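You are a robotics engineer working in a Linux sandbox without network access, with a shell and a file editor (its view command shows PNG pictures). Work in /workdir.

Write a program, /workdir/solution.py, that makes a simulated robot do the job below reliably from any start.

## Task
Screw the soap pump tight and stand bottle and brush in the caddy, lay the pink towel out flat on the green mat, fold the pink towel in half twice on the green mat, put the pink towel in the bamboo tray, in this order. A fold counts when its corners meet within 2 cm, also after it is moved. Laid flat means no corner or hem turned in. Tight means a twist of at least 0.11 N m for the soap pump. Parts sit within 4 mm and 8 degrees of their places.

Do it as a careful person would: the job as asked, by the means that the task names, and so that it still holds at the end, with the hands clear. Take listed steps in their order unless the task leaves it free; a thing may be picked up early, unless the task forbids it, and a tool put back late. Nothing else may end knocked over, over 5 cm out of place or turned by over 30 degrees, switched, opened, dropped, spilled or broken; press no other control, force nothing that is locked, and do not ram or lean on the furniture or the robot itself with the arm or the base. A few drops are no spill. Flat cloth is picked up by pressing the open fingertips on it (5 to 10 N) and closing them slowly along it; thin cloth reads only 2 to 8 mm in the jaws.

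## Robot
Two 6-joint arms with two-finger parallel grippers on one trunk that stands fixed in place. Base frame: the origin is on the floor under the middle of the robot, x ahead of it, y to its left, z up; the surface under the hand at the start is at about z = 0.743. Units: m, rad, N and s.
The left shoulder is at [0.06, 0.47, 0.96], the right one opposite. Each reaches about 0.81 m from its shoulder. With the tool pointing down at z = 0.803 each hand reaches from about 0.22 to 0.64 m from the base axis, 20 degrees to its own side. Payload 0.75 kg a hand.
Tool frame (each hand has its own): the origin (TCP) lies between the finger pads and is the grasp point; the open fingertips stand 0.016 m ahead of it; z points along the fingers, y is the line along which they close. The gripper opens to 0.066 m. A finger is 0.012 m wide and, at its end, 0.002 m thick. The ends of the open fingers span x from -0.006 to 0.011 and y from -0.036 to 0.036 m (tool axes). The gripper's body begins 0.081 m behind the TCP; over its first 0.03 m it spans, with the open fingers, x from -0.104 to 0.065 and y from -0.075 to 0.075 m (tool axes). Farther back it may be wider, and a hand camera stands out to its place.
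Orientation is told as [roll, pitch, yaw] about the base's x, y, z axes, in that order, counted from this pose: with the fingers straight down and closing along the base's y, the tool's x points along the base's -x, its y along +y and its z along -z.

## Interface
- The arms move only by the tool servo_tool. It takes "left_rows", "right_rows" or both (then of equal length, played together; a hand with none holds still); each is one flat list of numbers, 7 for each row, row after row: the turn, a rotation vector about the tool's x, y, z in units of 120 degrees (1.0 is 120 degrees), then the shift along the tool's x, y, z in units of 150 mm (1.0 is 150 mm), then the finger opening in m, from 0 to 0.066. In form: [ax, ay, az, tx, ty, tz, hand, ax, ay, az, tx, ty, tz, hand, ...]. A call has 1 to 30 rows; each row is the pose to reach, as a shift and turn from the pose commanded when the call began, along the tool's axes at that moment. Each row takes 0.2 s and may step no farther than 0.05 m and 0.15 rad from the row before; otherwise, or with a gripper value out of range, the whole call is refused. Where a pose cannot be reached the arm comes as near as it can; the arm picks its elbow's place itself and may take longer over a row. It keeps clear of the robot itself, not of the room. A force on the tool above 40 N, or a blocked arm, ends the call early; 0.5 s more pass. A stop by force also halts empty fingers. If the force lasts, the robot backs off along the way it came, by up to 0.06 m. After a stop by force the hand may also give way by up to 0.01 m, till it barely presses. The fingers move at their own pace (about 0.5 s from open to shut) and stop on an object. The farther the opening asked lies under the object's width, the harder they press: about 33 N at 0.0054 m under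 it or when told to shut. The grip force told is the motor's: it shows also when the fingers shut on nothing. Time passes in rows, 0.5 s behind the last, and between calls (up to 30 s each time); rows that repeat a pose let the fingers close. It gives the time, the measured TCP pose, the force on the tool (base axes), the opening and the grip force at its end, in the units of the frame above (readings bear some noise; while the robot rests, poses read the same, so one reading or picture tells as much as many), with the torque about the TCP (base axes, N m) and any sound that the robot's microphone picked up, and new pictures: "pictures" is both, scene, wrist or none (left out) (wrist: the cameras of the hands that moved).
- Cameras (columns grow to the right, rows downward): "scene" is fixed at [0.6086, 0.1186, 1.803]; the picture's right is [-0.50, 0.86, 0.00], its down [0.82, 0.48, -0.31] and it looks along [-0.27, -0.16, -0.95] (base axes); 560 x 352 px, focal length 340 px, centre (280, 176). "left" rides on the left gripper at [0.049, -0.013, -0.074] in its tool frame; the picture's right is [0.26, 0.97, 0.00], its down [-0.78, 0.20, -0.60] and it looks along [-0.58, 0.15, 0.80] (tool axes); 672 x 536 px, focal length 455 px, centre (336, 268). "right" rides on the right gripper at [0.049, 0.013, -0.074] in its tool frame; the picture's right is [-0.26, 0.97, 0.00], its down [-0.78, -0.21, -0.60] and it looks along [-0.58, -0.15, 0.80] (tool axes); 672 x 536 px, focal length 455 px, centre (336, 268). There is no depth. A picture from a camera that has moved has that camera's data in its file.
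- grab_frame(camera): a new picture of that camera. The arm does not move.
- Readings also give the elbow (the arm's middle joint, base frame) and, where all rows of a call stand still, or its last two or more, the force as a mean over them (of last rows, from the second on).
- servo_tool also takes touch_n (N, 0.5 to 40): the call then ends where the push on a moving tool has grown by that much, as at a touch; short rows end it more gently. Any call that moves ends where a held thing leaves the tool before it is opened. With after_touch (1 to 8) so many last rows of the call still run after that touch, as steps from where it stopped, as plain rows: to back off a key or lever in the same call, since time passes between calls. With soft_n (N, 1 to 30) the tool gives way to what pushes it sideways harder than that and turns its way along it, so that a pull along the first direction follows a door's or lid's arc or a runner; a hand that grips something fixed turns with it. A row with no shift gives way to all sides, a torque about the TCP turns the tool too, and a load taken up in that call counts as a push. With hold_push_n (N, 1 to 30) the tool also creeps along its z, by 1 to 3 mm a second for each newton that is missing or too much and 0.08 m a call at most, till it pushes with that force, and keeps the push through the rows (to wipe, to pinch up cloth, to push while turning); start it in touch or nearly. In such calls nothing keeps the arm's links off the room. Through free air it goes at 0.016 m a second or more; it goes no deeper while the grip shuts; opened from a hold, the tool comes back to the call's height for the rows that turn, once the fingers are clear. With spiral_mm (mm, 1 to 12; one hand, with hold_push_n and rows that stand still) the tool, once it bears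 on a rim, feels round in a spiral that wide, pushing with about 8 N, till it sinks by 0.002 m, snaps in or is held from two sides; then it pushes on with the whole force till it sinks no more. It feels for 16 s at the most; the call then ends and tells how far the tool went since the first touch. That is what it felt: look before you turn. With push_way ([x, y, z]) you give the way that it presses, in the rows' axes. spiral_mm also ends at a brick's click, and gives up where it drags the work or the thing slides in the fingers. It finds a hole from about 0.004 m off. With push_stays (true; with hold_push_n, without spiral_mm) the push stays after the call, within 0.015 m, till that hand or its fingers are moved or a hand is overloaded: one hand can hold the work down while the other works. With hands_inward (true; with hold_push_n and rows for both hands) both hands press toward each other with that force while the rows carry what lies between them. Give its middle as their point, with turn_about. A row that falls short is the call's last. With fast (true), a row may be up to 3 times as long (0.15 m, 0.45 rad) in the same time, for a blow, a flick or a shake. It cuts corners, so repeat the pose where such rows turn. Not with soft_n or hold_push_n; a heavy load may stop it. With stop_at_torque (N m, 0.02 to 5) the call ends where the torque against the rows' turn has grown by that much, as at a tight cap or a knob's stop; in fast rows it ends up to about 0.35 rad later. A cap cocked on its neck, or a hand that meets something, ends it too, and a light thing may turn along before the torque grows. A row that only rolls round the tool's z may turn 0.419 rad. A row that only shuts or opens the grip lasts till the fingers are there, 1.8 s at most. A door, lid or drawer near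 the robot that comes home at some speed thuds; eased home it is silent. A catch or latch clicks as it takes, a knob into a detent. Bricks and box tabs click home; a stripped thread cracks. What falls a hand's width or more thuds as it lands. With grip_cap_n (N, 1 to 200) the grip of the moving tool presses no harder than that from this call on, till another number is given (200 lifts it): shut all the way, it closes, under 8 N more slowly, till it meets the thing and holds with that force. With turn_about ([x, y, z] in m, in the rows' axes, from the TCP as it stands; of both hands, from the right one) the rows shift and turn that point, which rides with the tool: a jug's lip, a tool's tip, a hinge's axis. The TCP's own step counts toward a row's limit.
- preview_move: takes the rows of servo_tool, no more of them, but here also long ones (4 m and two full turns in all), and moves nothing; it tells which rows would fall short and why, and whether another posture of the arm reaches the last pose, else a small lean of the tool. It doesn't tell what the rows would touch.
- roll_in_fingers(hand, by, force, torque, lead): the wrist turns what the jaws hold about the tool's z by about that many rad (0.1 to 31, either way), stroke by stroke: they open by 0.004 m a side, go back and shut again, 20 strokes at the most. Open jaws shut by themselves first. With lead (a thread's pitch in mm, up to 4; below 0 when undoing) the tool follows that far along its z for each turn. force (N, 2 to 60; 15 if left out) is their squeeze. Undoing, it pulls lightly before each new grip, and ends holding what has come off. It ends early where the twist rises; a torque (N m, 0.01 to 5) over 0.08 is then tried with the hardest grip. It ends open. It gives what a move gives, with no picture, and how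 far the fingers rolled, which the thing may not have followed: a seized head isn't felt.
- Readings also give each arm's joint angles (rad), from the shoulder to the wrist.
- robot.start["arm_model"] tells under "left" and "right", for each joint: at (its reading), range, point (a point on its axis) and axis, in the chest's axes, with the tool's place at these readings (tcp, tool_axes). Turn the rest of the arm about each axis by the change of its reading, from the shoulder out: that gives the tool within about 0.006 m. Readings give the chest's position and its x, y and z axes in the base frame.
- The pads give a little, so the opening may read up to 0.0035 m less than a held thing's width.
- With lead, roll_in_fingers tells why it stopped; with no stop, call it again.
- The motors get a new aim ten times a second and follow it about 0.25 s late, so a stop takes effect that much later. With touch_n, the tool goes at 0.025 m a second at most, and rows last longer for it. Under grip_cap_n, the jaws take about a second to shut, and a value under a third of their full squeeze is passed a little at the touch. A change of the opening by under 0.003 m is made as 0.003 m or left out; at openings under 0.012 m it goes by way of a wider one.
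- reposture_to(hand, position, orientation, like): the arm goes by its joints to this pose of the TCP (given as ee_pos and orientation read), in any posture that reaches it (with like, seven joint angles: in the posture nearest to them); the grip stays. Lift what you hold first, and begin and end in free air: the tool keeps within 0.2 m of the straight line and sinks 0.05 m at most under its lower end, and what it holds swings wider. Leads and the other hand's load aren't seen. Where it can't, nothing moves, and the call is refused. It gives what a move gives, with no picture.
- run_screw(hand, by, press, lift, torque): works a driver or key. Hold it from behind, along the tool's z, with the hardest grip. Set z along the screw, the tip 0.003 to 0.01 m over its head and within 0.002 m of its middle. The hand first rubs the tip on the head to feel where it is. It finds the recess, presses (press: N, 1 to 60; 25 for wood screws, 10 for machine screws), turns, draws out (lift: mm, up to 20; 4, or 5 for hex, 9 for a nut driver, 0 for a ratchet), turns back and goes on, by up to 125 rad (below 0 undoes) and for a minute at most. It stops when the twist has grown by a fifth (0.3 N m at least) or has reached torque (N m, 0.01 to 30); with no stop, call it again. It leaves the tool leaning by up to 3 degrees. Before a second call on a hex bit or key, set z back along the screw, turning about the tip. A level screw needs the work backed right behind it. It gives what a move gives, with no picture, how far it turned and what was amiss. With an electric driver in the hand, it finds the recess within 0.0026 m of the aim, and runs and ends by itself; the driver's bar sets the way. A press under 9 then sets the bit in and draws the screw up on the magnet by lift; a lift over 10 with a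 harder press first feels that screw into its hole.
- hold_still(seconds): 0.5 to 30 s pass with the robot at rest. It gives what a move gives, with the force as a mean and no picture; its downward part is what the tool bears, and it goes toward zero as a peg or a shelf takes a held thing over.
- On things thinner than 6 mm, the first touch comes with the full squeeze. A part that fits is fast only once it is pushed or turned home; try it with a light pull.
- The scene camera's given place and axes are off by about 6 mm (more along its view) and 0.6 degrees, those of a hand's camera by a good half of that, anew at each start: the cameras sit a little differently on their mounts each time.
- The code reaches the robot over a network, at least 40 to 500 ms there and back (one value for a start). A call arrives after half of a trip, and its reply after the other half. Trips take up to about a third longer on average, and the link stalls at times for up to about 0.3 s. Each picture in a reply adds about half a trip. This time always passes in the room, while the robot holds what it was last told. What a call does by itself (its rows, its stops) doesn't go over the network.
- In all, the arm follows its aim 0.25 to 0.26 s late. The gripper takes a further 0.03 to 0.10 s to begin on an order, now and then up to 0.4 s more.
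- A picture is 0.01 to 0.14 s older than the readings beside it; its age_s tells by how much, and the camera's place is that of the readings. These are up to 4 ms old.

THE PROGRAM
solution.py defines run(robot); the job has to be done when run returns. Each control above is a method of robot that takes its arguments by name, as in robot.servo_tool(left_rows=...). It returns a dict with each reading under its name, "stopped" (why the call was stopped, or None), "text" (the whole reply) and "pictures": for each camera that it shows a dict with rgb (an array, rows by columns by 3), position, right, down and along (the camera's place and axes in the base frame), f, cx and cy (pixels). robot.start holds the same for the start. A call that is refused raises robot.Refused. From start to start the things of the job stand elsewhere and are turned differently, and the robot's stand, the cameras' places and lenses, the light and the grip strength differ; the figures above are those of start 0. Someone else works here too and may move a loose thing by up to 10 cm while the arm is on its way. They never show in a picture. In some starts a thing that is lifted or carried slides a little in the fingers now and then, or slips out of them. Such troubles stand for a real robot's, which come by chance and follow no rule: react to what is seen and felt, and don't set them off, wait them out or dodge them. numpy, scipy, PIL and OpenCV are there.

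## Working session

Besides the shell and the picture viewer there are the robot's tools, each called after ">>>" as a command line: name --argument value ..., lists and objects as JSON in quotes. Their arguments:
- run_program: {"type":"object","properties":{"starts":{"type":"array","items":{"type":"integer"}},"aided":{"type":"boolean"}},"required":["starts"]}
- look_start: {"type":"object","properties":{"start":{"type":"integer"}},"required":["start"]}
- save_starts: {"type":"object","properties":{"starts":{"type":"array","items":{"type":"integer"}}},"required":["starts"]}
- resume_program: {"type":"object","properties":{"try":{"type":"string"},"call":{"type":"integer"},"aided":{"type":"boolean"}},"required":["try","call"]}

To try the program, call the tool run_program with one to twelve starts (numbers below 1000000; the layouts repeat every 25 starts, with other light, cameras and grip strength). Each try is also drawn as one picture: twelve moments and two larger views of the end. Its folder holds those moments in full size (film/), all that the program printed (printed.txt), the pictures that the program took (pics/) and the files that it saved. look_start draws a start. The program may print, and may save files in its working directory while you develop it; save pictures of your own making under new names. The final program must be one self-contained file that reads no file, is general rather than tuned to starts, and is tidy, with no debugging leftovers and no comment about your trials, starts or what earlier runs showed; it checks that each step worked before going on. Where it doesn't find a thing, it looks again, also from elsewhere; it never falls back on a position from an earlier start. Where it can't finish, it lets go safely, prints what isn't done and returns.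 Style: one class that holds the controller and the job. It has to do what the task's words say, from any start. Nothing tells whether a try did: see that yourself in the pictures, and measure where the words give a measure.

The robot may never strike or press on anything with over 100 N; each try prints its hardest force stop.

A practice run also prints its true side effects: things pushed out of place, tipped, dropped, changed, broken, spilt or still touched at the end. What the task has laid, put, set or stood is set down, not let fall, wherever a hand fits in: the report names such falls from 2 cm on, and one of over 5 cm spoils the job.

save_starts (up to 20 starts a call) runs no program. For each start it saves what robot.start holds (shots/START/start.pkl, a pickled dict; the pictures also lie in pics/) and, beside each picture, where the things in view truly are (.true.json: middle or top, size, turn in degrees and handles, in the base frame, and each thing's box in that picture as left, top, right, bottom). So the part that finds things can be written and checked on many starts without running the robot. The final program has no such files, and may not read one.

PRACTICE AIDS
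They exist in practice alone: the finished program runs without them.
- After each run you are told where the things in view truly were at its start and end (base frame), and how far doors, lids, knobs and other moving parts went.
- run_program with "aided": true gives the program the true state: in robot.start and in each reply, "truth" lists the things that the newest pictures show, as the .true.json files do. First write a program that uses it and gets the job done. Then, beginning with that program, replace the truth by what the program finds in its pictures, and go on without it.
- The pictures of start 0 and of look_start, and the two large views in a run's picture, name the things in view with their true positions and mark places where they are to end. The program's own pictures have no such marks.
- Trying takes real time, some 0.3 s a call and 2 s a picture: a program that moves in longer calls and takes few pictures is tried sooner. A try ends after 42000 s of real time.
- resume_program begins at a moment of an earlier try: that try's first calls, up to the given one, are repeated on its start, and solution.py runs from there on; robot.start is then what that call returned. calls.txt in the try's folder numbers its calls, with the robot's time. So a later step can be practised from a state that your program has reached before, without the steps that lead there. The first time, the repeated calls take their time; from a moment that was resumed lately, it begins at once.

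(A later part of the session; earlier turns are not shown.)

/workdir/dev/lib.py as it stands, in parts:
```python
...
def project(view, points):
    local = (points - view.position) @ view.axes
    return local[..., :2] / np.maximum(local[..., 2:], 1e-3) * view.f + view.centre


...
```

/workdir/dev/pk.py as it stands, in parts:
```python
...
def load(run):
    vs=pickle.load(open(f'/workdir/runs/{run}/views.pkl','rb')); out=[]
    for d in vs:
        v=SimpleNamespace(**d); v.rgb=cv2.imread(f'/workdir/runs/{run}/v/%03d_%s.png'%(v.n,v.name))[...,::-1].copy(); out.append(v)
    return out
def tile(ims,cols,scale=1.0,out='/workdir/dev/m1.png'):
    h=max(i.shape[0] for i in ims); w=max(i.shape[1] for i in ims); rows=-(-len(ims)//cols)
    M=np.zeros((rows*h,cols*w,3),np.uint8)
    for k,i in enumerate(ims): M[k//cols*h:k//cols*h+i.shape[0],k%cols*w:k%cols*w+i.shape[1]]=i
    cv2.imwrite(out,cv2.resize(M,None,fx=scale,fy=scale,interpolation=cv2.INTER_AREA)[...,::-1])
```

```bash
cd /workdir/dev; cat devbase.py exp/tw4.py pk.py build.sh; cat /tmp/a.py
```

```text
# ======================= development only =======================
import pickle, time, os, sys
np.set_printoptions(precision=4,suppress=True,linewidth=170)
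def mm(v): return np.round(np.asarray(v)*1000,1)
OPTIONS={}
class Dev(Job):
    def __init__(self,robot):
        self.resumed=robot.start['time_s']>0.5
        self.t0=time.time(); self.lags=[]; self.views=[]; self.verbose=False
        if self.resumed:
            s0=pickle.load(open('/workdir/shots/0/start.pkl','rb')); real=robot.start
            robot.start={**s0,**real,'pictures':s0['pictures'],'arm_model':s0['arm_model']}
        super().__init__(robot)
        try: self.variant=int(os.getcwd().split('start')[-1])
        except Exception: self.variant=0
        self.key='%.4f_%.4f_%.1f'%(robot.start['left_ee_pos'][0],robot.start['right_ee_pos'][1],robot.start['pictures'].get('scene',{}).get('f',0))
        self.truths={t['name']:t for t in robot.start.get('truth',[])}
    def say(self,*a):
        with open('log.txt','a') as f: print('[%5.1f]'%self.reading['time_s'],*a,file=f)
        if a and str(a[0]).isupper() and a[0]!='TOWEL': print('[%5.1f r%4.0f]'%(self.reading['time_s'],time.time()-self.t0),*a,flush=True)
    def truth(self,name,cam='scene'):
        if cam: self.look(cam)
        return self.truths.get(name)
    def look(self,name):
        v=super().look(name)
        for t in self.reading.get('truth',[]): self.truths[t['name']]=t
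        d={k:w for k,w in vars(v).items() if k!='rgb'}; d['t']=self.reading['time_s']; d['truth']=self.reading.get('truth'); d['n']=len(self.views)
        d['pose']={h:self.pose(h) for h in HANDS}; d['white']=self.white.get(name); d['mat']=self.mat; d['width']={h:self.width(h) for h in HANDS}
        os.makedirs('v',exist_ok=True); cv2.imwrite('v/%03d_%s.png'%(d['n'],name),v.rgb[...,::-1]); self.views.append(d); v.n=d['n']
        pickle.dump(self.views,open('views.pkl','wb')); return v
    def follow(self,paths,openings=None,free=True,**o):
        before={h:self.read_joints(h) for h in paths}
        s=super().follow(paths,openings,free,**o)
        for h in paths:
            a=self.arm[h]
            if not s and not o and free: self.lags.append((h,before[h],self.read_joints(h),a.command.copy(),a.way.copy(),np.array(paths[h][-2] if len(paths[h])>1 else before[h])-paths[h][-1]))
            if self.verbose or s: self.say(h,len(paths[h]),'at',mm(self.pose(h)[0]),'err',mm(self.pose(h)[0]-forward(a.links,paths[h][-1])[0]),'F',self.reading[h+'_contact_force'],'w',mm(self.width(h)),(s or '')[:200])
        return s
    def state(self,name):
        pickle.dump({k:v for k,v in vars(self).items() if k not in('variant','robot','reading','t0','views','lags','resumed')},open(name+'.pkl','wb')); self.say('state',name,'time',self.reading['time_s'])
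    def restore(self,path): vars(self).update(pickle.load(open('/workdir/runs/'+path+'.pkl','rb')))
    def adopt(self,path,sync=HANDS):
        self.restore(path)
        for h in HANDS:
            a=self.arm[h]; q=self.read_joints(h); a.goal=self.joints(h); a.command=q-sag_and_friction(a.links,q)[0]; a.way=np.zeros(6); a.bias*=0
            a.opening=self.width(h) if self.width(h)>.02 else 0.
            if h in sync: self.resync(h)
    def quick(self):
        f='/workdir/dev/cal/'+self.key+'.pkl'
        if os.path.exists(f):
            c=pickle.load(open(f,'rb')); self.mat,self.scene_error,self.white=c[:3]
            for h in HANDS:
                self.resync(h); self.arm[h].offset,self.arm[h].camera=c[3][h]; self.arm[h].goal=self.arm[h].goal+self.arm[h].offset
            self.follow({h:self.line(h,at_height(self.goal(h)[0],1.05)) for h in HANDS}); self.park(*HANDS)
        else:
            self.calibrate()
            pickle.dump((self.mat,self.scene_error,self.white,{h:(self.arm[h].offset,self.arm[h].camera) for h in HANDS}),open('cal_'+self.key+'.pkl','wb'))
        self.say('mat',self.mat)
    def tw(self):
        t=self.truth('pink towel')
        if t: self.say('TOWEL',np.int32(mm(t['own_corners'])).tolist(),t['lies_open'],t['top_z'],'tips',[np.int32(mm(self.pose(h)[0]+self.pose(h)[1]@FINGERTIP)).tolist() for h in HANDS],[float(mm(self.width(h))) for h in HANDS])
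        return t
    def true_pose(self,shape):
        t=self.truths.get({'brush':'nail brush','caddy':'stone caddy','tray':'bamboo tray',DISPENSER.name:'soap bottle'}.get(shape.name,shape.name))
        return t
    def seen(self,shape,pose,quality=None,before=None):
        t=self.true_pose(shape)
        if pose is None: self.say('  see',shape.name,'NONE'); return
        c=placed(pose,np.array({'soap pump':[.0055,0,.0215],'caddy':[0,0,.017],'brush':[0,0,.033],'tray':[0,0,.011]}.get(shape.name,[0,0,.054])))
        self.say('  see',shape.name,mm(pose[0]).tolist(),'tilt %.0f'%np.degrees(np.arccos(np.clip(pose[1][2,2],-1,1))),'err',t and mm(c-t['centre']).tolist(),'' if quality is None else 'q %.2f'%quality,'' if before is None else 'moved %s'%mm(pose[0]-before[0]).tolist())
    def truth_line(self,*shapes):
        if not self.truths: return
        self.look('left'); self.say('  true',*[(s.name[-5:],np.int32(mm(t['centre'])).tolist(),t['yaw'],t['tilt']) for s in shapes for t in [self.true_pose(s)] if t],'F',self.reading['left_contact_force'],'T',self.reading['left_ft_torque'])
    def option(self,name,*values):
        v=values[OPTIONS.get(name,lambda n:0)(self.variant)%len(values)]; self.say('option',name,v); return v
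    def tail(self):
        return ' | '.join(l for l in self.reading['text'].split('\n') if not l.startswith(('left_','right_','chest','time_s','truth')))[:500]
    def done(self): pickle.dump(self.lags,open('lags.pkl','wb'))
OPTIONS.update(pin=lambda v:v%2,inset=lambda v:v//2%2,lean=lambda v:v//4%2,roll=lambda v:(v+v//2)%2)
def closeups(j,sheet,where):
    for h,y in where: j.watch(h,sheet.middle+sheet.axes@[0,y,0],.3,.2,0.); 
def drag(j,sheet):
    tips={h:sheet.middle+sheet.axes@[sheet.size[0]/2-.035,SIDE[h]*.18,2*LAYER+.003] for h in HANDS}
    g={h:j.top_grip(h,tips[h],np.pi/2,.5) for h in HANDS}; j.come_over(g); A={h:g[h][2] for h in HANDS}
    r=j.press(tips,A,.012); j.tw()
    for d in (-.015,.015):
        j.trace({h:[j.fingertip(h)+[d,0,0]] for h in HANDS},{h:[A[h]] for h in HANDS},.005,free=False); j.say('drag',d); j.tw()
    j.rise(*HANDS)
def towel(j):
    global lies_flat
    real=lies_flat
    lies_flat=lambda s: real(s) or (j.reading['time_s']>230 and s.area>.92*TOWEL.prod())
    scene=j.look('scene')
    for s in (BOTTLE,BRUSH,CADDY): j.notice(scene,s)
    for attempt in range(3):
        try:
            sheet=j.spread_towel(); j.state('flat'); j.say('FLAT',j.truths['pink towel']['lies_open'])
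            j.fold_long(sheet); sheet=j.survey(2); j.say('FOLD',np.int32(mm(j.truths['pink towel']['own_corners'])).tolist()); j.state('fold1')
            closeups(j,sheet,[('left',.17),('right',-.17)])
            if j.variant%4==3: drag(j,sheet); sheet=j.survey(2)
            j.park('left'); j.fold_across(sheet); sheet=j.survey(4); j.say('FOLD',np.int32(mm(j.truths['pink towel']['own_corners'])).tolist()); j.state('fold2')
            j.watch('left',sheet.middle+[0,.08,0],.28,.7,-1.5); j.park('left'); closeups(j,sheet,[('right',0)]); j.park('right')
            j.stow(sheet); j.survey(4); j.say('TRAY',np.int32(mm(j.truths['pink towel']['own_corners'])).tolist())
            j.watch('right',j.things['tray'][0],.35,.2,0.)
            return
        except Failure as e:
            j.say('RETRY',e); j.tw()
            if j.reading['time_s']>200: return
            j.drop_towel()
def run(robot):
    j=Dev(robot); j.quick()
    try:
        if j.variant>=100: towel(j)
        else:
            j.fill_caddy(); j.truth_line(BOTTLE,BRUSH,CADDY)
            j.travel('left',j.goal('left')[0]+.1*UP,j.goal('left')[1]); j.park('left')
    except Failure as e: j.say('FAIL',e)
    j.done()
import sys,pickle,cv2,numpy as np
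sys.path.insert(0,'/workdir/dev')
from lib import *
def load(run):
    vs=pickle.load(open(f'/workdir/runs/{run}/views.pkl','rb')); out=[]
    for d in vs:
        v=SimpleNamespace(**d); v.rgb=cv2.imread(f'/workdir/runs/{run}/v/%03d_%s.png'%(v.n,v.name))[...,::-1].copy(); out.append(v)
    return out
def tile(ims,cols,scale=1.0,out='/workdir/dev/m1.png'):
    h=max(i.shape[0] for i in ims); w=max(i.shape[1] for i in ims); rows=-(-len(ims)//cols)
    M=np.zeros((rows*h,cols*w,3),np.uint8)
    for k,i in enumerate(ims): M[k//cols*h:k//cols*h+i.shape[0],k%cols*w:k%cols*w+i.shape[1]]=i
    cv2.imwrite(out,cv2.resize(M,None,fx=scale,fy=scale,interpolation=cv2.INTER_AREA)[...,::-1])
#!/bin/bash
# build.sh [experiment]  -> solution.py
cd /workdir/dev
for f in /workdir/runs/*/cal_*.pkl; do [ -f "$f" ] && cp -n "$f" cal/$(basename $f | sed 's/^cal_//'); done
cat src/[a-y]_*.py > lib.py
if [ -n "$1" ]; then cat lib.py devbase.py exp/$1.py > ../solution.py; else cat lib.py src/z_run.py > ../solution.py; fi
python3 -m py_compile ../solution.py && echo built $1 $(date)
import sys; sys.path.insert(0,"/workdir/dev")
from pk import *
ims=[]
for r,ts in (('9',(150.4,221.9,236.5,337.4,342.3,345.8)),('1',(177.8,192.3,196.8))):
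    vs=load('017_start'+r)
    for t in ts:
        v=[v for v in vs if abs(v.t-t)<.06][0]; im=v.rgb.copy(); cv2.putText(im,f'{r} {t} {v.name} n{v.n}',(5,20),0,.7,(255,255,0),2); ims.append(im)
tile(ims,3,.75)
```

```bash
cd /workdir/runs; cut -c1-260 017_start101/log.txt | head -120
```

```text
[ 29.6] mat [ 0.3785 -0.003   0.0048]
[ 29.6]   see soap bottle [641.9, 308.9, 740.0] tilt 0 err [-1.1, 4.9, -0.0] q 0.00 
[ 29.6]   see brush [381.4, 440.0, 740.0] tilt 0 err [-2.6, 5.0, 0.0] q 0.00 
[ 29.6]   see caddy [292.9, 329.8, 740.0] tilt 0 err [-3.1, 3.8, 0.0] q 0.00 
[ 31.6] sheet [ 687.5 -253.   743. ] [159.7 242.9] area 0.209 [1.63 1.65 1.81 1.62] [np.False_, np.False_] False
[ 31.6] TOWEL [[662, -347, 743], [741, -283, 743], [706, -124, 743], [702, -325, 813]] 0.2 0.813 tips [[270, 585, 1062], [269, -584, 1062]] [65.9, 65.9]
[ 38.6] press [-6.8] [[-0.0, 1.3, -1.8]]
[ 39.3] press [-1.6] [[1.0, 1.6, 3.4]]
[ 45.2] width [10.1]
[ 54.2] length 0.32946244516435574
[ 54.2] TOWEL [[378, -48, 1150], [394, -108, 1037], [399, -8, 1207], [382, -133, 1393]] 0.12 1.417 tips [[262, 245, 1002], [344, -60, 1377]] [65.9, 7.6]
[ 61.8] corner left [432.   29.3   0. ] [-0.1193 -0.9929 -0.    ]
[ 65.5] press [-0.2] [[1.8, -1.9, 4.8]]
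[ 70.8] width [6.8]
[ 80.9] length 0.43772667652811004
[ 80.9] TOWEL [[325, 85, 1131], [353, 74, 1373], [266, 69, 1065], [408, 57, 928]] 0.12 1.398 tips [[344, 66, 1387], [262, -249, 993]] [5.0, 65.9]
[ 87.1] corner right [400. -50.   0.] [-0.1767  0.9843 -0.    ]
[ 90.8] press [1.] [[3.5, 3.2, 6.0]]
[ 95.2] width [4.7]
[104.2] length 0.4458543113214749
[104.2] TOWEL [[369, -60, 1004], [325, 10, 938], [413, -68, 1196], [376, -87, 1355]] 0.13 1.402 tips [[267, 247, 994], [345, -63, 1386]] [65.9, 4.7]
[111.2] corner left [344.  109.3   0. ] [-0.4029 -0.9152 -0.    ]
[114.5] press [-0.9] [[0.3, -1.2, 4.1]]
[119.1] width [4.0]
[128.2] length 0.5197916241488011
[128.2] TOWEL [[388, 1, 1135], [351, 85, 1361], [342, 89, 990], [299, -10, 888]] 0.14 1.379 tips [[349, 61, 1372], [267, -245, 1008]] [3.6, 65.9]
[134.0] corner right [273.3 -29.3   0. ] [ 0.4272  0.9042 -0.    ]
[137.6] press [-2.6] [[-1.6, -0.6, 2.4]]
[138.4] press [-0.2] [[-1.5, -0.6, 4.8]]
[142.3] width [8.6]
[145.9] TOWEL [[244, 49, 808], [245, 208, 1052], [252, -163, 843], [235, -286, 1037]] 0.21 1.055 tips [[235, 189, 1033], [235, -275, 1037]] [3.6, 8.6]
[149.8] TOWEL [[291, 53, 746], [520, 208, 781], [336, -165, 746], [510, -284, 764]] 0.54 0.781 tips [[510, 189, 763], [510, -272, 764]] [3.6, 8.6]
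[155.7] flap [290.7  52.    0. ] [ 0.9797 -0.2002 -0.    ]
[159.2] press [2.1] [[-1.9, 0.3, 7.1]]
[163.3] width [4.3]
[167.1] TOWEL [[580, 155, 1077], [600, 179, 808], [596, -249, 857], [581, -217, 1059]] 0.2 1.09 tips [[578, 156, 1077], [580, -205, 1063]] [4.3, 8.3]
[171.6] TOWEL [[272, 158, 759], [539, 184, 750], [499, -247, 746], [275, -208, 758]] 0.85 0.777 tips [[270, 158, 757], [276, -199, 761]] [4.3, 7.6]
[179.5] sheet [400. -23. 743.] [296.9 424.2] area 0.885 [1.27 1.7  1.76 1.71] [True, True] False
[179.5] TOWEL [[248, 178, 746], [540, 184, 750], [499, -247, 746], [262, -219, 746]] 0.87 0.777 tips [[261, 583, 1060], [264, -584, 1056]] [50.0, 49.7]
[186.7] press [1.6 1.2] [[-0.7, -1.5, 6.6], [0.6, 0.8, 6.2]]
[190.7] width [6.5, 5.0]
[190.7] option pin 0.012
[194.5] TOWEL [[188, 192, 828], [199, 151, 1082], [199, -209, 1074], [182, -234, 803]] 0.21 1.083 tips [[195, 153, 1074], [198, -205, 1071]] [6.5, 5.0]
[198.8] TOWEL [[247, 193, 746], [508, 150, 770], [499, -209, 761], [240, -236, 753]] 0.89 0.772 tips [[503, 153, 763], [498, -203, 759]] [6.5, 5.0]
[206.6] sheet [375.3 -20.9 743. ] [306.8 425.5] area 0.933 [1.78 1.84 1.61 1.72] [True, True] False
[206.6] TOWEL [[247, 193, 746], [532, 167, 753], [529, -216, 746], [240, -236, 752]] 0.91 0.773 tips [[266, 583, 1052], [270, -584, 1060]] [50.4, 50.0]
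[215.9] left 3 at [261.5 180.5 764.7] err [0.2 0.3 6.2] F [1.8, -2.3, 8.7] w 52.2 stopped in row 3 (left hand): the force on the tool passed its limit at 58 N (the readings are from after the stop); the commanded pose is now the measured one
[215.9] right 3 at [ 256.4 -221.5  765. ] err [ 1.8 -1.2  6.2] F [-0.8, -3.0, 11.2] w 55.1 stopped in row 3 (left hand): the force on the tool passed its limit at 58 N (the readings are from after the stop); the commanded pose is now the measured one
[215.9] press [-5. -5.] [[0.0, 0.0, 0.0], [0.0, 0.0, 0.0]]
[217.0] left 2 at [262.5 179.3 765. ] err [ 1.2 -0.9 11.5] F [-1.1, 1.9, 9.4] w 55.4 stopped in row 2 (right hand): the force on the tool passed its limit at 56 N (the readings are from after the stop); the commanded pose is now the measured one
[217.0] right 2 at [ 257.4 -220.5  765.5] err [ 2.7 -0.3 11.7] F [6.8, 7.2, 4.3] w 58.0 stopped in row 2 (right hand): the force on the tool passed its limit at 56 N (the readings are from after the stop); the commanded pose is now the measured one
[217.0] press [-5. -5.] [[0.0, 0.0, 0.0], [0.0, 0.0, 0.0]]
[218.1] left 2 at [265.2 176.5 765.5] err [ 3.8 -3.6 17. ] F [1.3, -2.8, 4.3] w 53.3 stopped in row 2 (right hand): the force on the tool passed its limit at 69 N (the readings are from after the stop); the commanded pose is now the measured one
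[218.1] right 2 at [ 258.2 -219.1  765.5] err [ 3.6  1.1 16.7] F [-0.3, -3.4, 9.7] w 54.7 stopped in row 2 (right hand): the force on the tool passed its limit at 69 N (the readings are from after the stop); the commanded pose is now the measured one
[218.1] press [-5. -5.] [[0.0, 0.0, 0.0], [0.0, 0.0, 0.0]]
[219.9] left 12 at [278.2 162.9 763.5] err [-1.7  1.5 18.7] F [-9.0, 8.1, 15.2] w 13.3 stopped in row 7 (right hand): the force on the tool passed its limit at 60 N (the readings are from after the stop); the commanded pose is now the measured one
[219.9] right 12 at [ 265.6 -211.   763.5] err [-8.3 -8.7 18.5] F [-10.3, -14.6, 19.6] w 18.4 stopped in row 7 (right hand): the force on the tool passed its limit at 60 N (the readings are from after the stop); the commanded pose is now the measured one
[221.0] width [6.1, 6.8]
[221.0] option pin 0.012
[224.7] TOWEL [[577, 157, 1069], [605, 195, 832], [653, -232, 817], [583, -214, 1075]] 0.26 1.088 tips [[578, 164, 1071], [585, -210, 1069]] [6.1, 6.5]
[229.2] TOWEL [[267, 153, 749], [516, 197, 756], [542, -231, 746], [273, -198, 767]] 0.93 0.771 tips [[270, 157, 751], [274, -197, 760]] [6.5, 5.8]
[238.1] sheet [394.9 -17.6 743. ] [304.8 431.9] area 0.972 [1.79 1.72 1.79 1.77] [True, True] True
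[238.1] TOWEL [[233, 179, 746], [516, 198, 755], [542, -231, 746], [252, -219, 753]] 0.95 0.757 tips [[273, 589, 1041], [279, -591, 1048]] [50.4, 50.0]
[238.1] state flat time 238.1
[238.1] FLAT 0.95
[238.1] option inset 0.02
[244.0] midline left -4.2 spot [383.6 179.6 743. ]
[244.0] midline right -2.9 spot [ 406.2 -214.8  743. ]
[247.4] press [-1.5 -1.6] [[2.3, 3.8, 3.5], [-1.2, 1.1, 3.4]]
[257.9] width [10.4, 7.9]
[257.9] TOWEL [[257, 193, 746], [495, 195, 756], [513, -232, 746], [281, -229, 755]] 0.87 0.791 tips [[382, 180, 775], [399, -211, 773]] [10.4, 7.9]
[257.9] option lean 0.5
[260.0] TOWEL [[518, 183, 791], [531, 176, 810], [526, -244, 811], [501, -236, 802]] 0.18 0.943 tips [[500, 170, 923], [505, -215, 926]] [10.4, 7.9]
[263.5] TOWEL [[480, 187, 753], [466, 185, 761], [471, -248, 751], [476, -246, 746]] 0.49 0.775 tips [[348, 177, 758], [352, -227, 761]] [10.4, 7.6]
[272.3] sheet [413.4 -25.1 743. ] [164.3 436.6] area 0.504 [1.59 1.6  1.8  1.8 ] [True, True] False
[272.3] TOWEL [[477, 187, 753], [463, 185, 760], [464, -247, 752], [476, -246, 746]] 0.5 0.762 tips [[263, 580, 1054], [266, -582, 1058]] [30.6, 30.2]
[272.3] FOLD [[477, 187, 753], [463, 185, 760], [464, -247, 752], [476, -246, 746]]
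[272.3] state fold1 time 272.3
[285.9] midline 0.0 spot [413.4 -25.1 743. ]
[290.9] press [-1.6] [[2.2, 0.2, 3.4]]
[300.7] width [4.7]
[300.7] TOWEL [[477, 187, 753], [467, 175, 760], [472, -231, 755], [476, -245, 746]] 0.48 0.79 tips [[270, 589, 1061], [414, -24, 783]] [65.9, 4.7]
[300.7] option lean 0.5
[303.6] TOWEL [[408, 74, 746], [451, 188, 805], [464, 120, 790], [403, 10, 746]] 0.12 1.009 tips [[270, 589, 1061], [390, 116, 998]] [65.9, 4.7]
[307.1] TOWEL [[402, 59, 745], [465, 83, 770], [445, 78, 746], [400, 14, 745]] 0.25 0.795 tips [[270, 589, 1061], [390, -114, 774]] [65.9, 4.7]
[314.9] sheet [385.7  -4.7 743. ] [174.1 242.7] area 0.260 [2.28 2.01 1.65 2.11] [np.False_, np.False_] False
[314.9] TOWEL [[402, 59, 745], [465, 83, 770], [445, 78, 746], [400, 14, 745]] 0.25 0.792 tips [[268, 583, 1061], [269, -583, 1056]] [65.9, 40.3]
[314.9] FOLD [[402, 59, 745], [465, 83, 770], [445, 78, 746], [400, 14, 745]]
[314.9] state fold2 time 314.9
[334.4]   see tray [371.4, -394.5, 740.0] tilt 0 err [1.4, 0.5, -0.0] q 0.00 
[334.4] option roll 0.3
[341.7] press [1.5] [[0.7, -0.8, 6.5]]
[345.6] width [8.3]
[345.6] TOWEL [[402, 59, 745], [466, 84, 768], [445, 78, 746], [400, 14, 745]] 0.23 0.813 tips [[267, 585, 1061], [383, -67, 782]] [65.9, 8.3]
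[349.8] TOWEL [[196, -452, 743], [177, -351, 817], [219, -332, 811], [274, -444, 749]] 0.11 1.025 tips [[267, 585, 1061], [220, -396, 989]] [65.9, 7.6]
[353.1] TOWEL [[195, -473, 767], [280, -333, 772], [297, -333, 749], [289, -438, 749]] 0.29 0.806 tips [[266, 585, 1062], [451, -399, 774]] [65.9, 7.6]
[360.6] sheet [ 370.2 -388.9  743. ] [271.6 176.5] area 0.277 [1.79 1.82 2.15 1.69] [np.False_, np.False_] False
[360.6] TOWEL [[197, -473, 769], [280, -333, 771], [297, -333, 749], [289, -438, 749]] 0.3 0.795 tips [[269, 585, 1061], [272, -586, 1065]] [65.9, 40.0]
[360.6] TRAY [[197, -473, 769], [280, -333, 771], [297, -333, 749], [289, -438, 749]]
```

```bash
cd /workdir/runs; cat 017_start101/printed.txt | tail -30 | cut -c1-400; python3 - <<'E'
import sys; sys.path.insert(0,"/workdir/dev")
from pk import *
vs=load('017_start101')
print([(v.n,v.name,round(v.t)) for v in vs])
print([t for t in vs[-2].truth if t['name']=='pink towel'])
E
```

```text
[238.1 r3198] FLAT 0.95
[272.3 r3549] FOLD [[477, 187, 753], [463, 185, 760], [464, -247, 752], [476, -246, 746]]
[314.9 r3895] FOLD [[402, 59, 745], [465, 83, 770], [445, 78, 746], [400, 14, 745]]
[360.6 r4324] TRAY [[197, -473, 769], [280, -333, 771], [297, -333, 749], [289, -438, 749]]
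[(0, 'left', 5), (1, 'right', 5), (2, 'left', 8), (3, 'right', 8), (4, 'left', 15), (5, 'right', 15), (6, 'left', 19), (7, 'right', 19), (8, 'left', 24), (9, 'right', 24), (10, 'scene', 30), (11, 'scene', 30), (12, 'scene', 32), (13, 'scene', 32), (14, 'right', 35), (15, 'left', 54), (16, 'scene', 54), (17, 'left', 62), (18, 'right', 81), (19, 'scene', 81), (20, 'right', 87), (21, 'left', 104), (22, 'scene', 104), (23, 'left', 111), (24, 'right', 128), (25, 'scene', 128), (26, 'right', 134), (27, 'scene', 146), (28, 'scene', 150), (29, 'left', 156), (30, 'scene', 167), (31, 'scene', 172), (32, 'scene', 180), (33, 'scene', 180), (34, 'scene', 194), (35, 'scene', 199), (36, 'scene', 207), (37, 'scene', 207), (38, 'scene', 225), (39, 'scene', 229), (40, 'scene', 238), (41, 'scene', 238), (42, 'left', 244), (43, 'right', 244), (44, 'scene', 258), (45, 'scene', 260), (46, 'scene', 264), (47, 'scene', 272), (48, 'scene', 272), (49, 'left', 276), (50, 'right', 280), (51, 'right', 286), (52, 'scene', 301), (53, 'scene', 304), (54, 'scene', 307), (55, 'scene', 315), (56, 'scene', 315), (57, 'left', 320), (58, 'right', 329), (59, 'scene', 334), (60, 'scene', 346), (61, 'scene', 350), (62, 'scene', 353), (63, 'scene', 361), (64, 'scene', 361), (65, 'right', 363)]
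[{'name': 'pink towel', 'centre': [0.355, -0.412, 0.76], 'corners': [[0.267, -0.52, 0.782], [0.489, -0.417, 0.773], [0.494, -0.333, 0.764], [0.197, -0.473, 0.769]], 'top_z': 0.795, 'own_corners': [[0.197, -0.473, 0.769], [0.28, -0.333, 0.771], [0.297, -0.333, 0.749], [0.289, -0.438, 0.749]], 'lies_open': 0.3}]
```

```bash
cd /workdir/runs; cat > /tmp/b.py <<'E'
import sys; sys.path.insert(0,"/workdir/dev")
from pk import *
run=sys.argv[1]; ns=[int(a) for a in sys.argv[2].split(',')]; cols=int(sys.argv[3]) if len(sys.argv)>3 else 3; sc=float(sys.argv[4]) if len(sys.argv)>4 else .8
vs=load(run); ims=[]
for n in ns:
    v=vs[n]; im=v.rgb.copy()
    if v.name=='scene':
        c=project(v,np.array([.39,-.08,.78])); x,y=int(c[0]),int(c[1]); im=cv2.resize(im[max(y-107,0):y+107,max(x-134,0):x+134],None,fx=2.5,fy=2.5,interpolation=cv2.INTER_CUBIC)
    cv2.putText(im,f'{run} t{v.t:.0f} {v.name} n{v.n}',(5,20),0,.7,(255,255,0),2); ims.append(im)
tile(ims,cols,sc)
E
python3 /tmp/b.py 017_start101 40,42,43,47,49,50,51,55,57,58,63,65 3 .8
```

```text
(no output)
```

View /workdir/dev/m1.png

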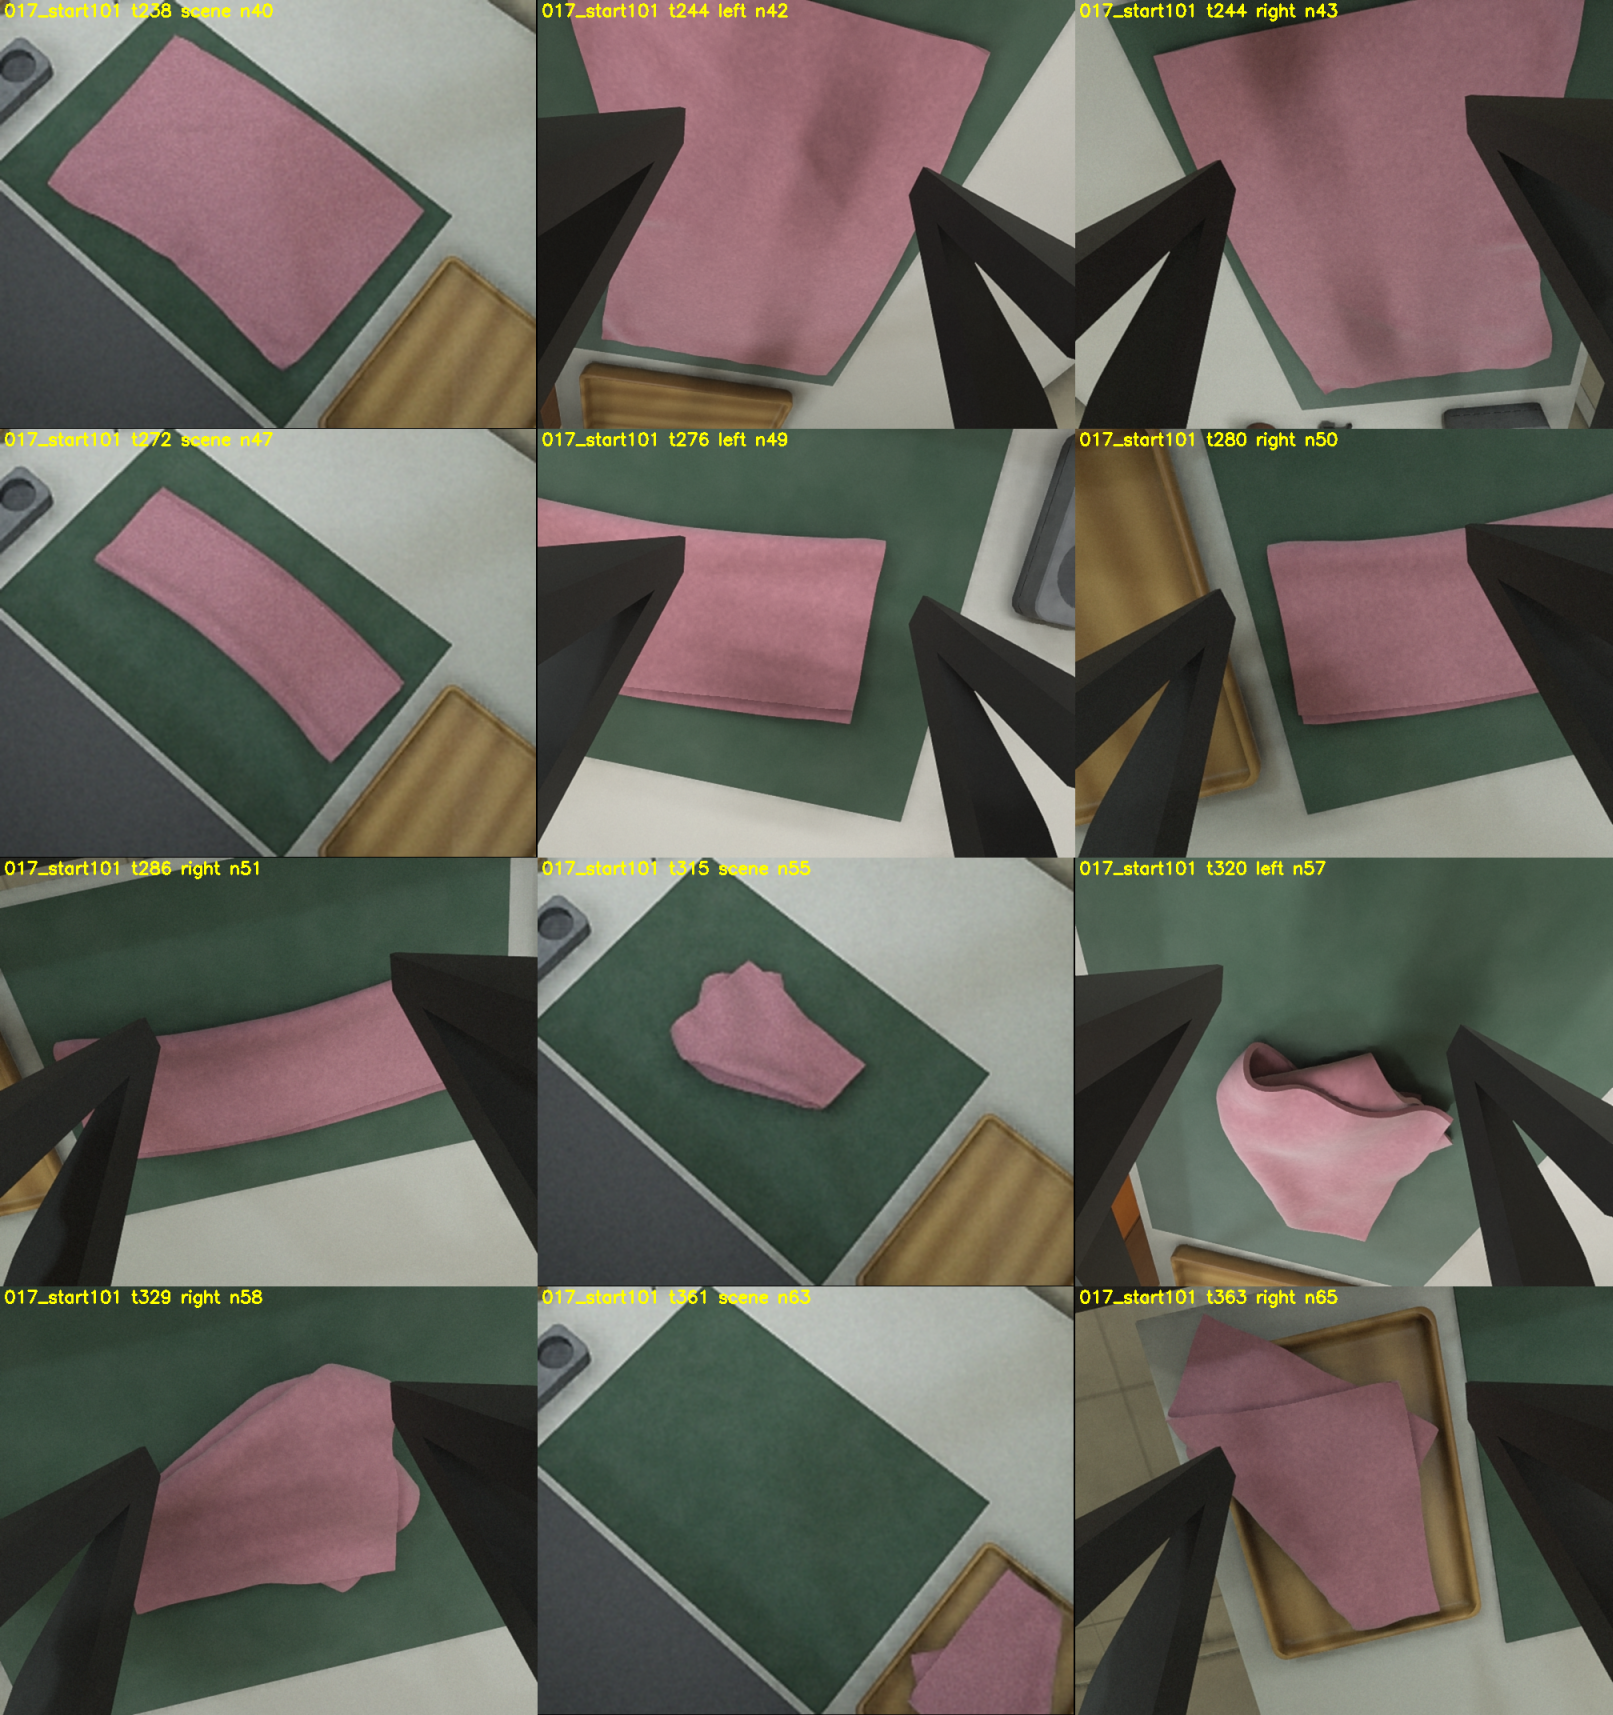

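```bash
cd /workdir/runs; for s in 100 102 103 104 105 106 107; do echo "== $s"; grep -E "flap|sheet|RETRY|width|TOWEL" 017_start$s/log.txt | grep -B4 -A5 "flap" | cut -c1-175 | sed 's/np\.//g' | head -22; done
```

```text
== 100
[ 98.3] TOWEL [[404, 111, 1120], [343, 92, 1364], [308, 139, 988], [381, -6, 875]] 0.11 1.381 tips [[355, 72, 1378], [264, -249, 1001]] [3.9, 66.0]
[118.5] width [4.7]
[122.7] TOWEL [[249, 53, 805], [226, 205, 1052], [272, -144, 811], [254, -294, 1056]] 0.24 1.056 tips [[236, 186, 1036], [236, -275, 1038]] [3.9, 4.6]
[127.5] TOWEL [[291, 55, 750], [499, 206, 784], [291, -149, 750], [528, -294, 778]] 0.55 0.784 tips [[508, 187, 769], [509, -277, 761]] [3.9, 4.6]
[135.0] flap [290.  50.   0.] [ 0.9743 -0.2254 -0.    ]
[145.0] width [3.9]
[149.2] TOWEL [[580, 155, 1065], [574, 212, 804], [553, 12, 931], [591, -228, 1084]] 0.16 1.084 tips [[577, 155, 1065], [577, -209, 1067]] [3.7, 4.1]
[154.6] TOWEL [[277, 156, 761], [532, 206, 758], [392, 13, 746], [292, -223, 777]] 0.42 0.777 tips [[275, 155, 761], [273, -205, 761]] [3.9, 3.9]
[164.7] sheet [306.5  35.  743. ] [223.9 494.1] area 0.449 [0.81 1.98 0.77 1.18] [False, False_] False
[164.7] TOWEL [[246, 163, 746], [531, 202, 758], [391, 10, 746], [271, -235, 753]] 0.43 0.777 tips [[267, 583, 1059], [269, -585, 1062]] [49.8, 49.8]
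--
[288.4] TOWEL [[303, -58, 983], [351, 6, 874], [416, -50, 1130], [349, -88, 1365]] 0.12 1.382 tips [[264, 242, 1002], [349, -63, 1381]] [65.8, 3.6]
[308.7] width [4.5]
[312.3] TOWEL [[214, 47, 807], [237, 208, 1050], [261, -148, 810], [241, -301, 1055]] 0.25 1.055 tips [[235, 185, 1036], [235, -274, 1040]] [4.4, 3.6]
[317.3] TOWEL [[294, 58, 746], [515, 211, 779], [285, -142, 748], [512, -300, 776]] 0.56 0.779 tips [[513, 189, 765], [509, -274, 759]] [4.4, 3.6]
[324.8] flap [291.3  54.7   0. ] [ 0.9543 -0.2988 -0.    ]
[335.2] width [5.0]
[339.4] TOWEL [[584, 156, 1076], [581, 223, 810], [557, 22, 944], [577, -233, 1072]] 0.17 1.089 tips [[580, 155, 1074], [579, -206, 1064]] [4.8, 3.5]
[344.8] TOWEL [[273, 161, 761], [540, 214, 752], [350, 17, 746], [279, -227, 777]] 0.5 0.777 tips [[271, 158, 759], [274, -200, 761]] [5.0, 3.5]
[354.6] sheet [314.1  43.4 743. ] [236.8 492.6] area 0.529 [1.09 1.8  0.97 1.16] [False, False_] False
[354.6] TOWEL [[247, 180, 746], [540, 214, 752], [350, 17, 746], [282, -232, 760]] 0.52 0.774 tips [[267, 584, 1059], [269, -586, 1063]] [50.5, 49.8]
--
== 102
[188.8] TOWEL [[365, -96, 973], [372, 5, 856], [271, -39, 1098], [331, -82, 1369]] 0.13 1.379 tips [[266, 252, 1000], [345, -63, 1378]] [65.9, 2.2]
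[201.9] width [3.7]
[204.9] TOWEL [[256, 47, 806], [244, 210, 1043], [190, -139, 799], [223, -289, 1048]] 0.23 1.048 tips [[231, 187, 1034], [236, -272, 1034]] [3.5, 2.1]
[209.3] TOWEL [[280, 55, 746], [520, 205, 774], [265, -131, 746], [498, -289, 781]] 0.56 0.781 tips [[506, 185, 765], [508, -273, 760]] [3.7, 2.2]
[217.2] flap [284.  52.   0.] [ 0.9787 -0.2052 -0.    ]
[225.1] width [3.8]
[228.9] TOWEL [[576, 155, 1073], [604, 207, 809], [603, -222, 793], [568, -219, 1084]] 0.17 1.088 tips [[578, 157, 1073], [584, -203, 1068]] [3.8, 2.1]
[233.4] TOWEL [[271, 158, 762], [531, 206, 746], [540, -230, 752], [262, -215, 776]] 0.94 0.776 tips [[273, 156, 762], [272, -203, 757]] [3.8, 2.1]
[241.6] sheet [405.1 -17.9 743. ] [302.9 432.8] area 0.978 [1.56 1.7  1.72 1.7 ] [True, True] True
[241.6] TOWEL [[240, 179, 746], [531, 206, 746], [540, -230, 753], [258, -242, 751]] 0.96 0.753 tips [[267, 582, 1058], [262, -579, 1062]] [49.9, 50.1]
== 103
[152.5] TOWEL [[353, 86, 1366], [272, 96, 1128], [280, 20, 888], [402, 105, 1004]] 0.11 1.378 tips [[348, 61, 1366], [261, -245, 1002]] [4.0, 65.9]
[169.3] width [7.0]
[172.5] TOWEL [[245, 200, 1060], [194, 48, 815], [244, -308, 1037], [213, -166, 837]] 0.21 1.06 tips [[232, 185, 1037], [234, -273, 1039]] [4.0, 7.0]
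[177.0] TOWEL [[519, 209, 786], [284, 50, 747], [521, -309, 765], [319, -160, 746]] 0.56 0.786 tips [[506, 195, 763], [514, -274, 766]] [4.0, 6.8]
[183.8] flap [284.7  50.    0. ] [ 0.977  -0.2132 -0.    ]
[192.6] width [3.0]
[196.8] TOWEL [[544, 190, 819], [601, 154, 1069], [615, -238, 1067], [592, -241, 850]] 0.2 1.087 tips [[599, 157, 1068], [602, -207, 1070]] [2.9, 6.3]
[202.0] TOWEL [[518, 186, 746], [294, 156, 762], [303, -238, 758], [511, -206, 746]] 0.79 0.778 tips [[294, 157, 761], [291, -206, 759]] [2.9, 5.3]
[210.6] sheet [403.1 -10.9 743. ] [287.7 413.4] area 0.832 [1.08 1.83 1.85 1.94] [False, True] False
[210.6] TOWEL [[518, 186, 746], [263, 175, 746], [259, -227, 746], [511, -206, 746]] 0.82 0.775 tips [[268, 582, 1064], [267, -581, 1061]] [50.2, 50.2]
== 104
[ 93.4] TOWEL [[416, 68, 1112], [356, 95, 1362], [304, 102, 975], [364, 1, 859]] 0.13 1.369 tips [[351, 59, 1367], [263, -242, 1007]] [3.0, 65.6]
[113.2] width [4.2]
[117.3] TOWEL [[275, 49, 820], [247, 207, 1057], [248, -158, 837], [225, -312, 1021]] 0.2 1.057 tips [[237, 179, 1040], [240, -276, 1042]] [2.9, 4.1]
[122.0] TOWEL [[296, 53, 746], [526, 203, 793], [318, -157, 746], [501, -293, 792]] 0.57 0.793 tips [[515, 172, 776], [509, -284, 762]] [2.9, 4.1]
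[129.1] flap [296.7  45.3   0. ] [ 0.9682 -0.25   -0.    ]
[138.4] width [3.5]
[143.2] RETRY the towel slipped from the fingers
[143.2] TOWEL [[630, -116, 750], [568, -70, 762], [597, -238, 850], [601, -252, 1047]] 0.13 1.079 tips [[602, 149, 1068], [600, -220, 1068]] [0.0, 4.0]
[165.4] sheet [ 479.8 -107.7  743. ] [247.4 156.8] area 0.234 [2.31 1.56 1.66 1.42] [False_, False_] False
[165.4] TOWEL [[595, -125, 761], [570, -66, 746], [390, -125, 752], [403, -108, 771]] 0.23 0.826 tips [[267, 585, 1060], [270, -577, 1046]] [66.0, 65.6]
--
[287.8] TOWEL [[385, 112, 985], [406, -11, 879], [299, 47, 1146], [356, 80, 1347]] 0.13 1.377 tips [[353, 56, 1364], [264, -240, 1001]] [4.1, 65.5]
[308.0] width [4.1]
[312.2] TOWEL [[263, -146, 813], [244, -301, 1057], [226, 48, 813], [232, 207, 1043]] 0.26 1.057 tips [[236, 178, 1042], [237, -280, 1042]] [4.0, 4.1]
[317.0] TOWEL [[291, -149, 751], [516, -300, 775], [290, 52, 748], [498, 210, 769]] 0.53 0.777 tips [[501, 178, 768], [508, -285, 759]] [4.0, 4.1]
[326.5] flap [290.  42.   0.] [ 0.9836 -0.1803 -0.    ]
[336.0] width [3.7]
[340.2] TOWEL [[562, 18, 941], [593, -233, 1079], [598, 155, 1074], [582, 222, 815]] 0.17 1.085 tips [[599, 145, 1075], [596, -217, 1069]] [3.6, 3.8]
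[345.5] TOWEL [[386, 20, 746], [294, -231, 771], [295, 157, 755], [556, 214, 761]] 0.45 0.776 tips [[297, 150, 753], [291, -212, 757]] [3.6, 3.6]
[354.4] sheet [337.9  31.8 743. ] [228.  499.1] area 0.486 [0.88 2.11 0.78 1.15] [False, False_] False
[354.4] TOWEL [[387, 20, 746], [297, -230, 750], [269, 170, 746], [557, 214, 761]] 0.47 0.776 tips [[268, 583, 1054], [269, -582, 1067]] [49.9, 49.9]
--
== 105
[ 96.7] TOWEL [[329, 29, 1129], [349, 91, 1372], [400, 125, 995], [341, 3, 880]] 0.14 1.387 tips [[345, 66, 1386], [260, -247, 1004]] [3.4, 66.0]
[114.4] width [4.3]
[117.9] TOWEL [[217, 54, 810], [245, 213, 1054], [253, -149, 832], [257, -290, 1053]] 0.22 1.055 tips [[238, 187, 1040], [234, -273, 1035]] [3.4, 4.3]
[122.3] TOWEL [[294, 49, 746], [513, 216, 770], [306, -151, 746], [535, -298, 778]] 0.54 0.781 tips [[505, 192, 756], [511, -279, 761]] [3.4, 4.3]
[129.2] flap [290.  44.   0.] [ 0.9848 -0.1734 -0.    ]
[138.1] width [5.0]
[142.4] TOWEL [[583, 154, 1061], [576, 194, 799], [565, 4, 935], [595, -226, 1085]] 0.16 1.085 tips [[577, 159, 1061], [578, -204, 1066]] [4.8, 4.3]
[147.7] TOWEL [[277, 153, 763], [531, 208, 753], [393, 6, 746], [296, -223, 777]] 0.44 0.78 tips [[272, 153, 763], [272, -204, 760]] [4.8, 4.2]
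[156.8] sheet [386.4  -9.7 743. ] [281.  424.1] area 0.467 [0.64 1.48 0.68 1.4 ] [False, False_] False
[156.8] TOWEL [[244, 157, 746], [531, 208, 753], [393, 6, 746], [272, -235, 757]] 0.46 0.778 tips [[267, 586, 1061], [270, -584, 1062]] [49.9, 49.9]
--
[213.1] TOWEL [[324, 48, 1146], [351, 86, 1368], [392, 85, 989], [400, -8, 887]] 0.13 1.391 tips [[348, 65, 1380], [260, -249, 1001]] [5.6, 65.3]
[228.3] width [4.0]
[232.3] TOWEL [[241, 51, 810], [244, 206, 1052], [281, -145, 814], [249, -302, 1051]] 0.25 1.052 tips [[235, 185, 1041], [231, -280, 1033]] [5.3, 4.0]
[236.8] TOWEL [[297, 53, 746], [519, 205, 772], [320, -148, 746], [524, -296, 778]] 0.54 0.778 tips [[510, 184, 762], [505, -272, 762]] [5.3, 4.0]
[243.7] flap [292.7  50.    0. ] [ 0.9588 -0.284  -0.    ]
[252.7] width [5.1]
[256.8] TOWEL [[590, 152, 1071], [600, 211, 819], [578, 11, 935], [593, -235, 1086]] 0.16 1.086 tips [[581, 156, 1077], [582, -207, 1073]] [5.0, 3.7]
[261.9] TOWEL [[276, 163, 752], [537, 212, 762], [408, 18, 746], [295, -217, 776]] 0.41 0.778 tips [[271, 161, 758], [275, -194, 761]] [5.1, 3.7]
[271.0] sheet [314.4  42.1 743. ] [211.5 488.1] area 0.416 [0.6  1.97 0.58 1.09] [False, False_] False
[271.0] TOWEL [[268, 158, 746], [537, 212, 762], [408, 18, 746], [282, -227, 754]] 0.41 0.776 tips [[265, 581, 1053], [266, -588, 1054]] [50.1, 50.4]
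--
== 106
[ 86.2] TOWEL [[438, 68, 1140], [349, 86, 1351], [305, 93, 1023], [357, -14, 905]] 0.12 1.384 tips [[353, 58, 1362], [266, -242, 1001]] [3.7, 66.0]
[111.7] width [5.1]
[115.7] TOWEL [[258, 57, 811], [232, 205, 1054], [224, -133, 815], [237, -291, 1059]] 0.26 1.067 tips [[236, 180, 1037], [239, -267, 1045]] [3.7, 5.1]
[119.8] TOWEL [[307, 59, 746], [503, 202, 782], [282, -134, 746], [502, -293, 774]] 0.54 0.795 tips [[507, 176, 767], [505, -269, 760]] [3.7, 5.1]
[125.9] flap [298.7  57.3   0. ] [ 0.8634 -0.5045 -0.    ]
[134.5] width [4.4]
[138.6] TOWEL [[578, 144, 1075], [530, 215, 845], [579, -201, 813], [567, -231, 1080]] 0.13 1.099 tips [[584, 151, 1078], [576, -207, 1071]] [4.4, 4.8]
[143.7] TOWEL [[262, 146, 760], [507, 195, 748], [535, -210, 749], [266, -236, 772]] 0.88 0.787 tips [[272, 153, 763], [270, -210, 757]] [4.4, 5.1]
[152.6] sheet [384.1  -9.7 743. ] [299.  428.2] area 0.955 [1.5  2.09 1.7  1.69] [False, True] False
[152.6] TOWEL [[238, 160, 746], [506, 197, 747], [535, -210, 749], [245, -235, 747]] 0.94 0.775 tips [[271, 586, 1057], [265, -585, 1064]] [50.2, 50.2]
== 107
[ 86.2] TOWEL [[352, -31, 898], [392, 31, 998], [352, 58, 1349], [400, 38, 1117]] 0.11 1.38 tips [[350, 61, 1365], [262, -247, 998]] [2.6, 66.0]
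[100.3] width [4.2]
[103.8] TOWEL [[236, -256, 1050], [231, -86, 812], [229, 244, 1025], [240, 98, 801]] 0.24 1.052 tips [[234, 235, 1039], [233, -227, 1035]] [2.6, 4.2]
[107.9] TOWEL [[518, -258, 782], [290, -98, 746], [490, 244, 747], [273, 84, 746]] 0.57 0.783 tips [[501, 237, 754], [513, -229, 767]] [2.6, 4.2]
[113.8] flap [272.  80.   0.] [ 0.9895 -0.1447 -0.    ]
[121.8] width [3.9]
[125.8] TOWEL [[578, -185, 1075], [566, 75, 942], [598, 265, 821], [580, 203, 1066]] 0.17 1.084 tips [[578, 202, 1066], [580, -156, 1071]] [3.6, 4.2]
[130.5] TOWEL [[273, -186, 775], [379, 75, 746], [520, 273, 751], [273, 207, 761]] 0.46 0.78 tips [[271, 207, 760], [272, -155, 762]] [3.6, 4.2]
[138.5] sheet [313.8  82.5 743. ] [238.6 502.5] area 0.484 [0.61 2.39 0.58 1.48] [False, False_] False
[138.5] TOWEL [[276, -194, 754], [378, 73, 746], [520, 272, 751], [240, 211, 746]] 0.48 0.775 tips [[269, 583, 1063], [269, -582, 1061]] [49.7, 49.9]
--
[214.8] TOWEL [[366, -15, 909], [391, 71, 1018], [335, 85, 1363], [391, 90, 1158]] 0.1 1.4 tips [[343, 58, 1375], [264, -248, 1004]] [3.9, 66.0]
[231.6] width [4.2]
[234.8] TOWEL [[252, -242, 1056], [275, -107, 818], [227, 247, 1057], [249, 105, 806]] 0.2 1.057 tips [[234, 225, 1037], [235, -217, 1038]] [3.9, 4.2]
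[238.9] TOWEL [[530, -244, 779], [303, -102, 746], [502, 251, 781], [298, 112, 746]] 0.54 0.781 tips [[509, 229, 761], [511, -219, 763]] [3.9, 4.2]
[245.3] flap [297.3 108.7   0. ] [ 0.9573 -0.2893 -0.    ]
[253.7] width [3.9]
[257.6] TOWEL [[591, -185, 1087], [581, 69, 938], [625, 273, 833], [586, 208, 1077]] 0.19 1.095 tips [[582, 204, 1077], [579, -158, 1070]] [3.6, 4.2]
[262.3] TOWEL [[289, -185, 777], [384, 67, 746], [521, 269, 760], [272, 212, 760]] 0.43 0.778 tips [[270, 209, 758], [270, -157, 760]] [3.6, 4.2]
[270.9] sheet [302.5  83.6 743. ] [226.3 495.6] area 0.452 [0.67 1.92 0.61 1.05] [False, False_] False
[270.9] TOWEL [[285, -191, 750], [384, 67, 746], [521, 269, 760], [239, 220, 746]] 0.45 0.78 tips [[266, 584, 1063], [269, -581, 1062]] [50.2, 49.7]
--
```

```bash
cd /workdir/runs; python3 - <<'E'
import sys; sys.path.insert(0,"/workdir/dev")
from pk import *
ims=[]
def add(run,ts):
    vs=load('017_start'+run)
    for t in ts:
        v=[v for v in vs if abs(v.t-t)<.06][0]; im=v.rgb.copy()
        if v.name=='scene':
            c=project(v,np.array([.42,-.02,.85])); x,y=int(c[0]),int(c[1]); im=cv2.resize(im[max(y-107,0):y+107,max(x-134,0):x+134],None,fx=2.5,fy=2.5,interpolation=cv2.INTER_CUBIC)
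        cv2.putText(im,f'{run} t{v.t:.0f} {v.name} n{v.n}',(5,20),0,.7,(255,255,0),2); ims.append(im)
add('100',(127.5,135.0,149.2,164.7)); add('105',(122.3,129.2,142.4,156.8)); add('102',(209.3,217.2,228.9,241.6)); add('106',(119.8,125.9,138.6,152.6))
tile(ims,4,.7)
E
```

```text
(no output)
```

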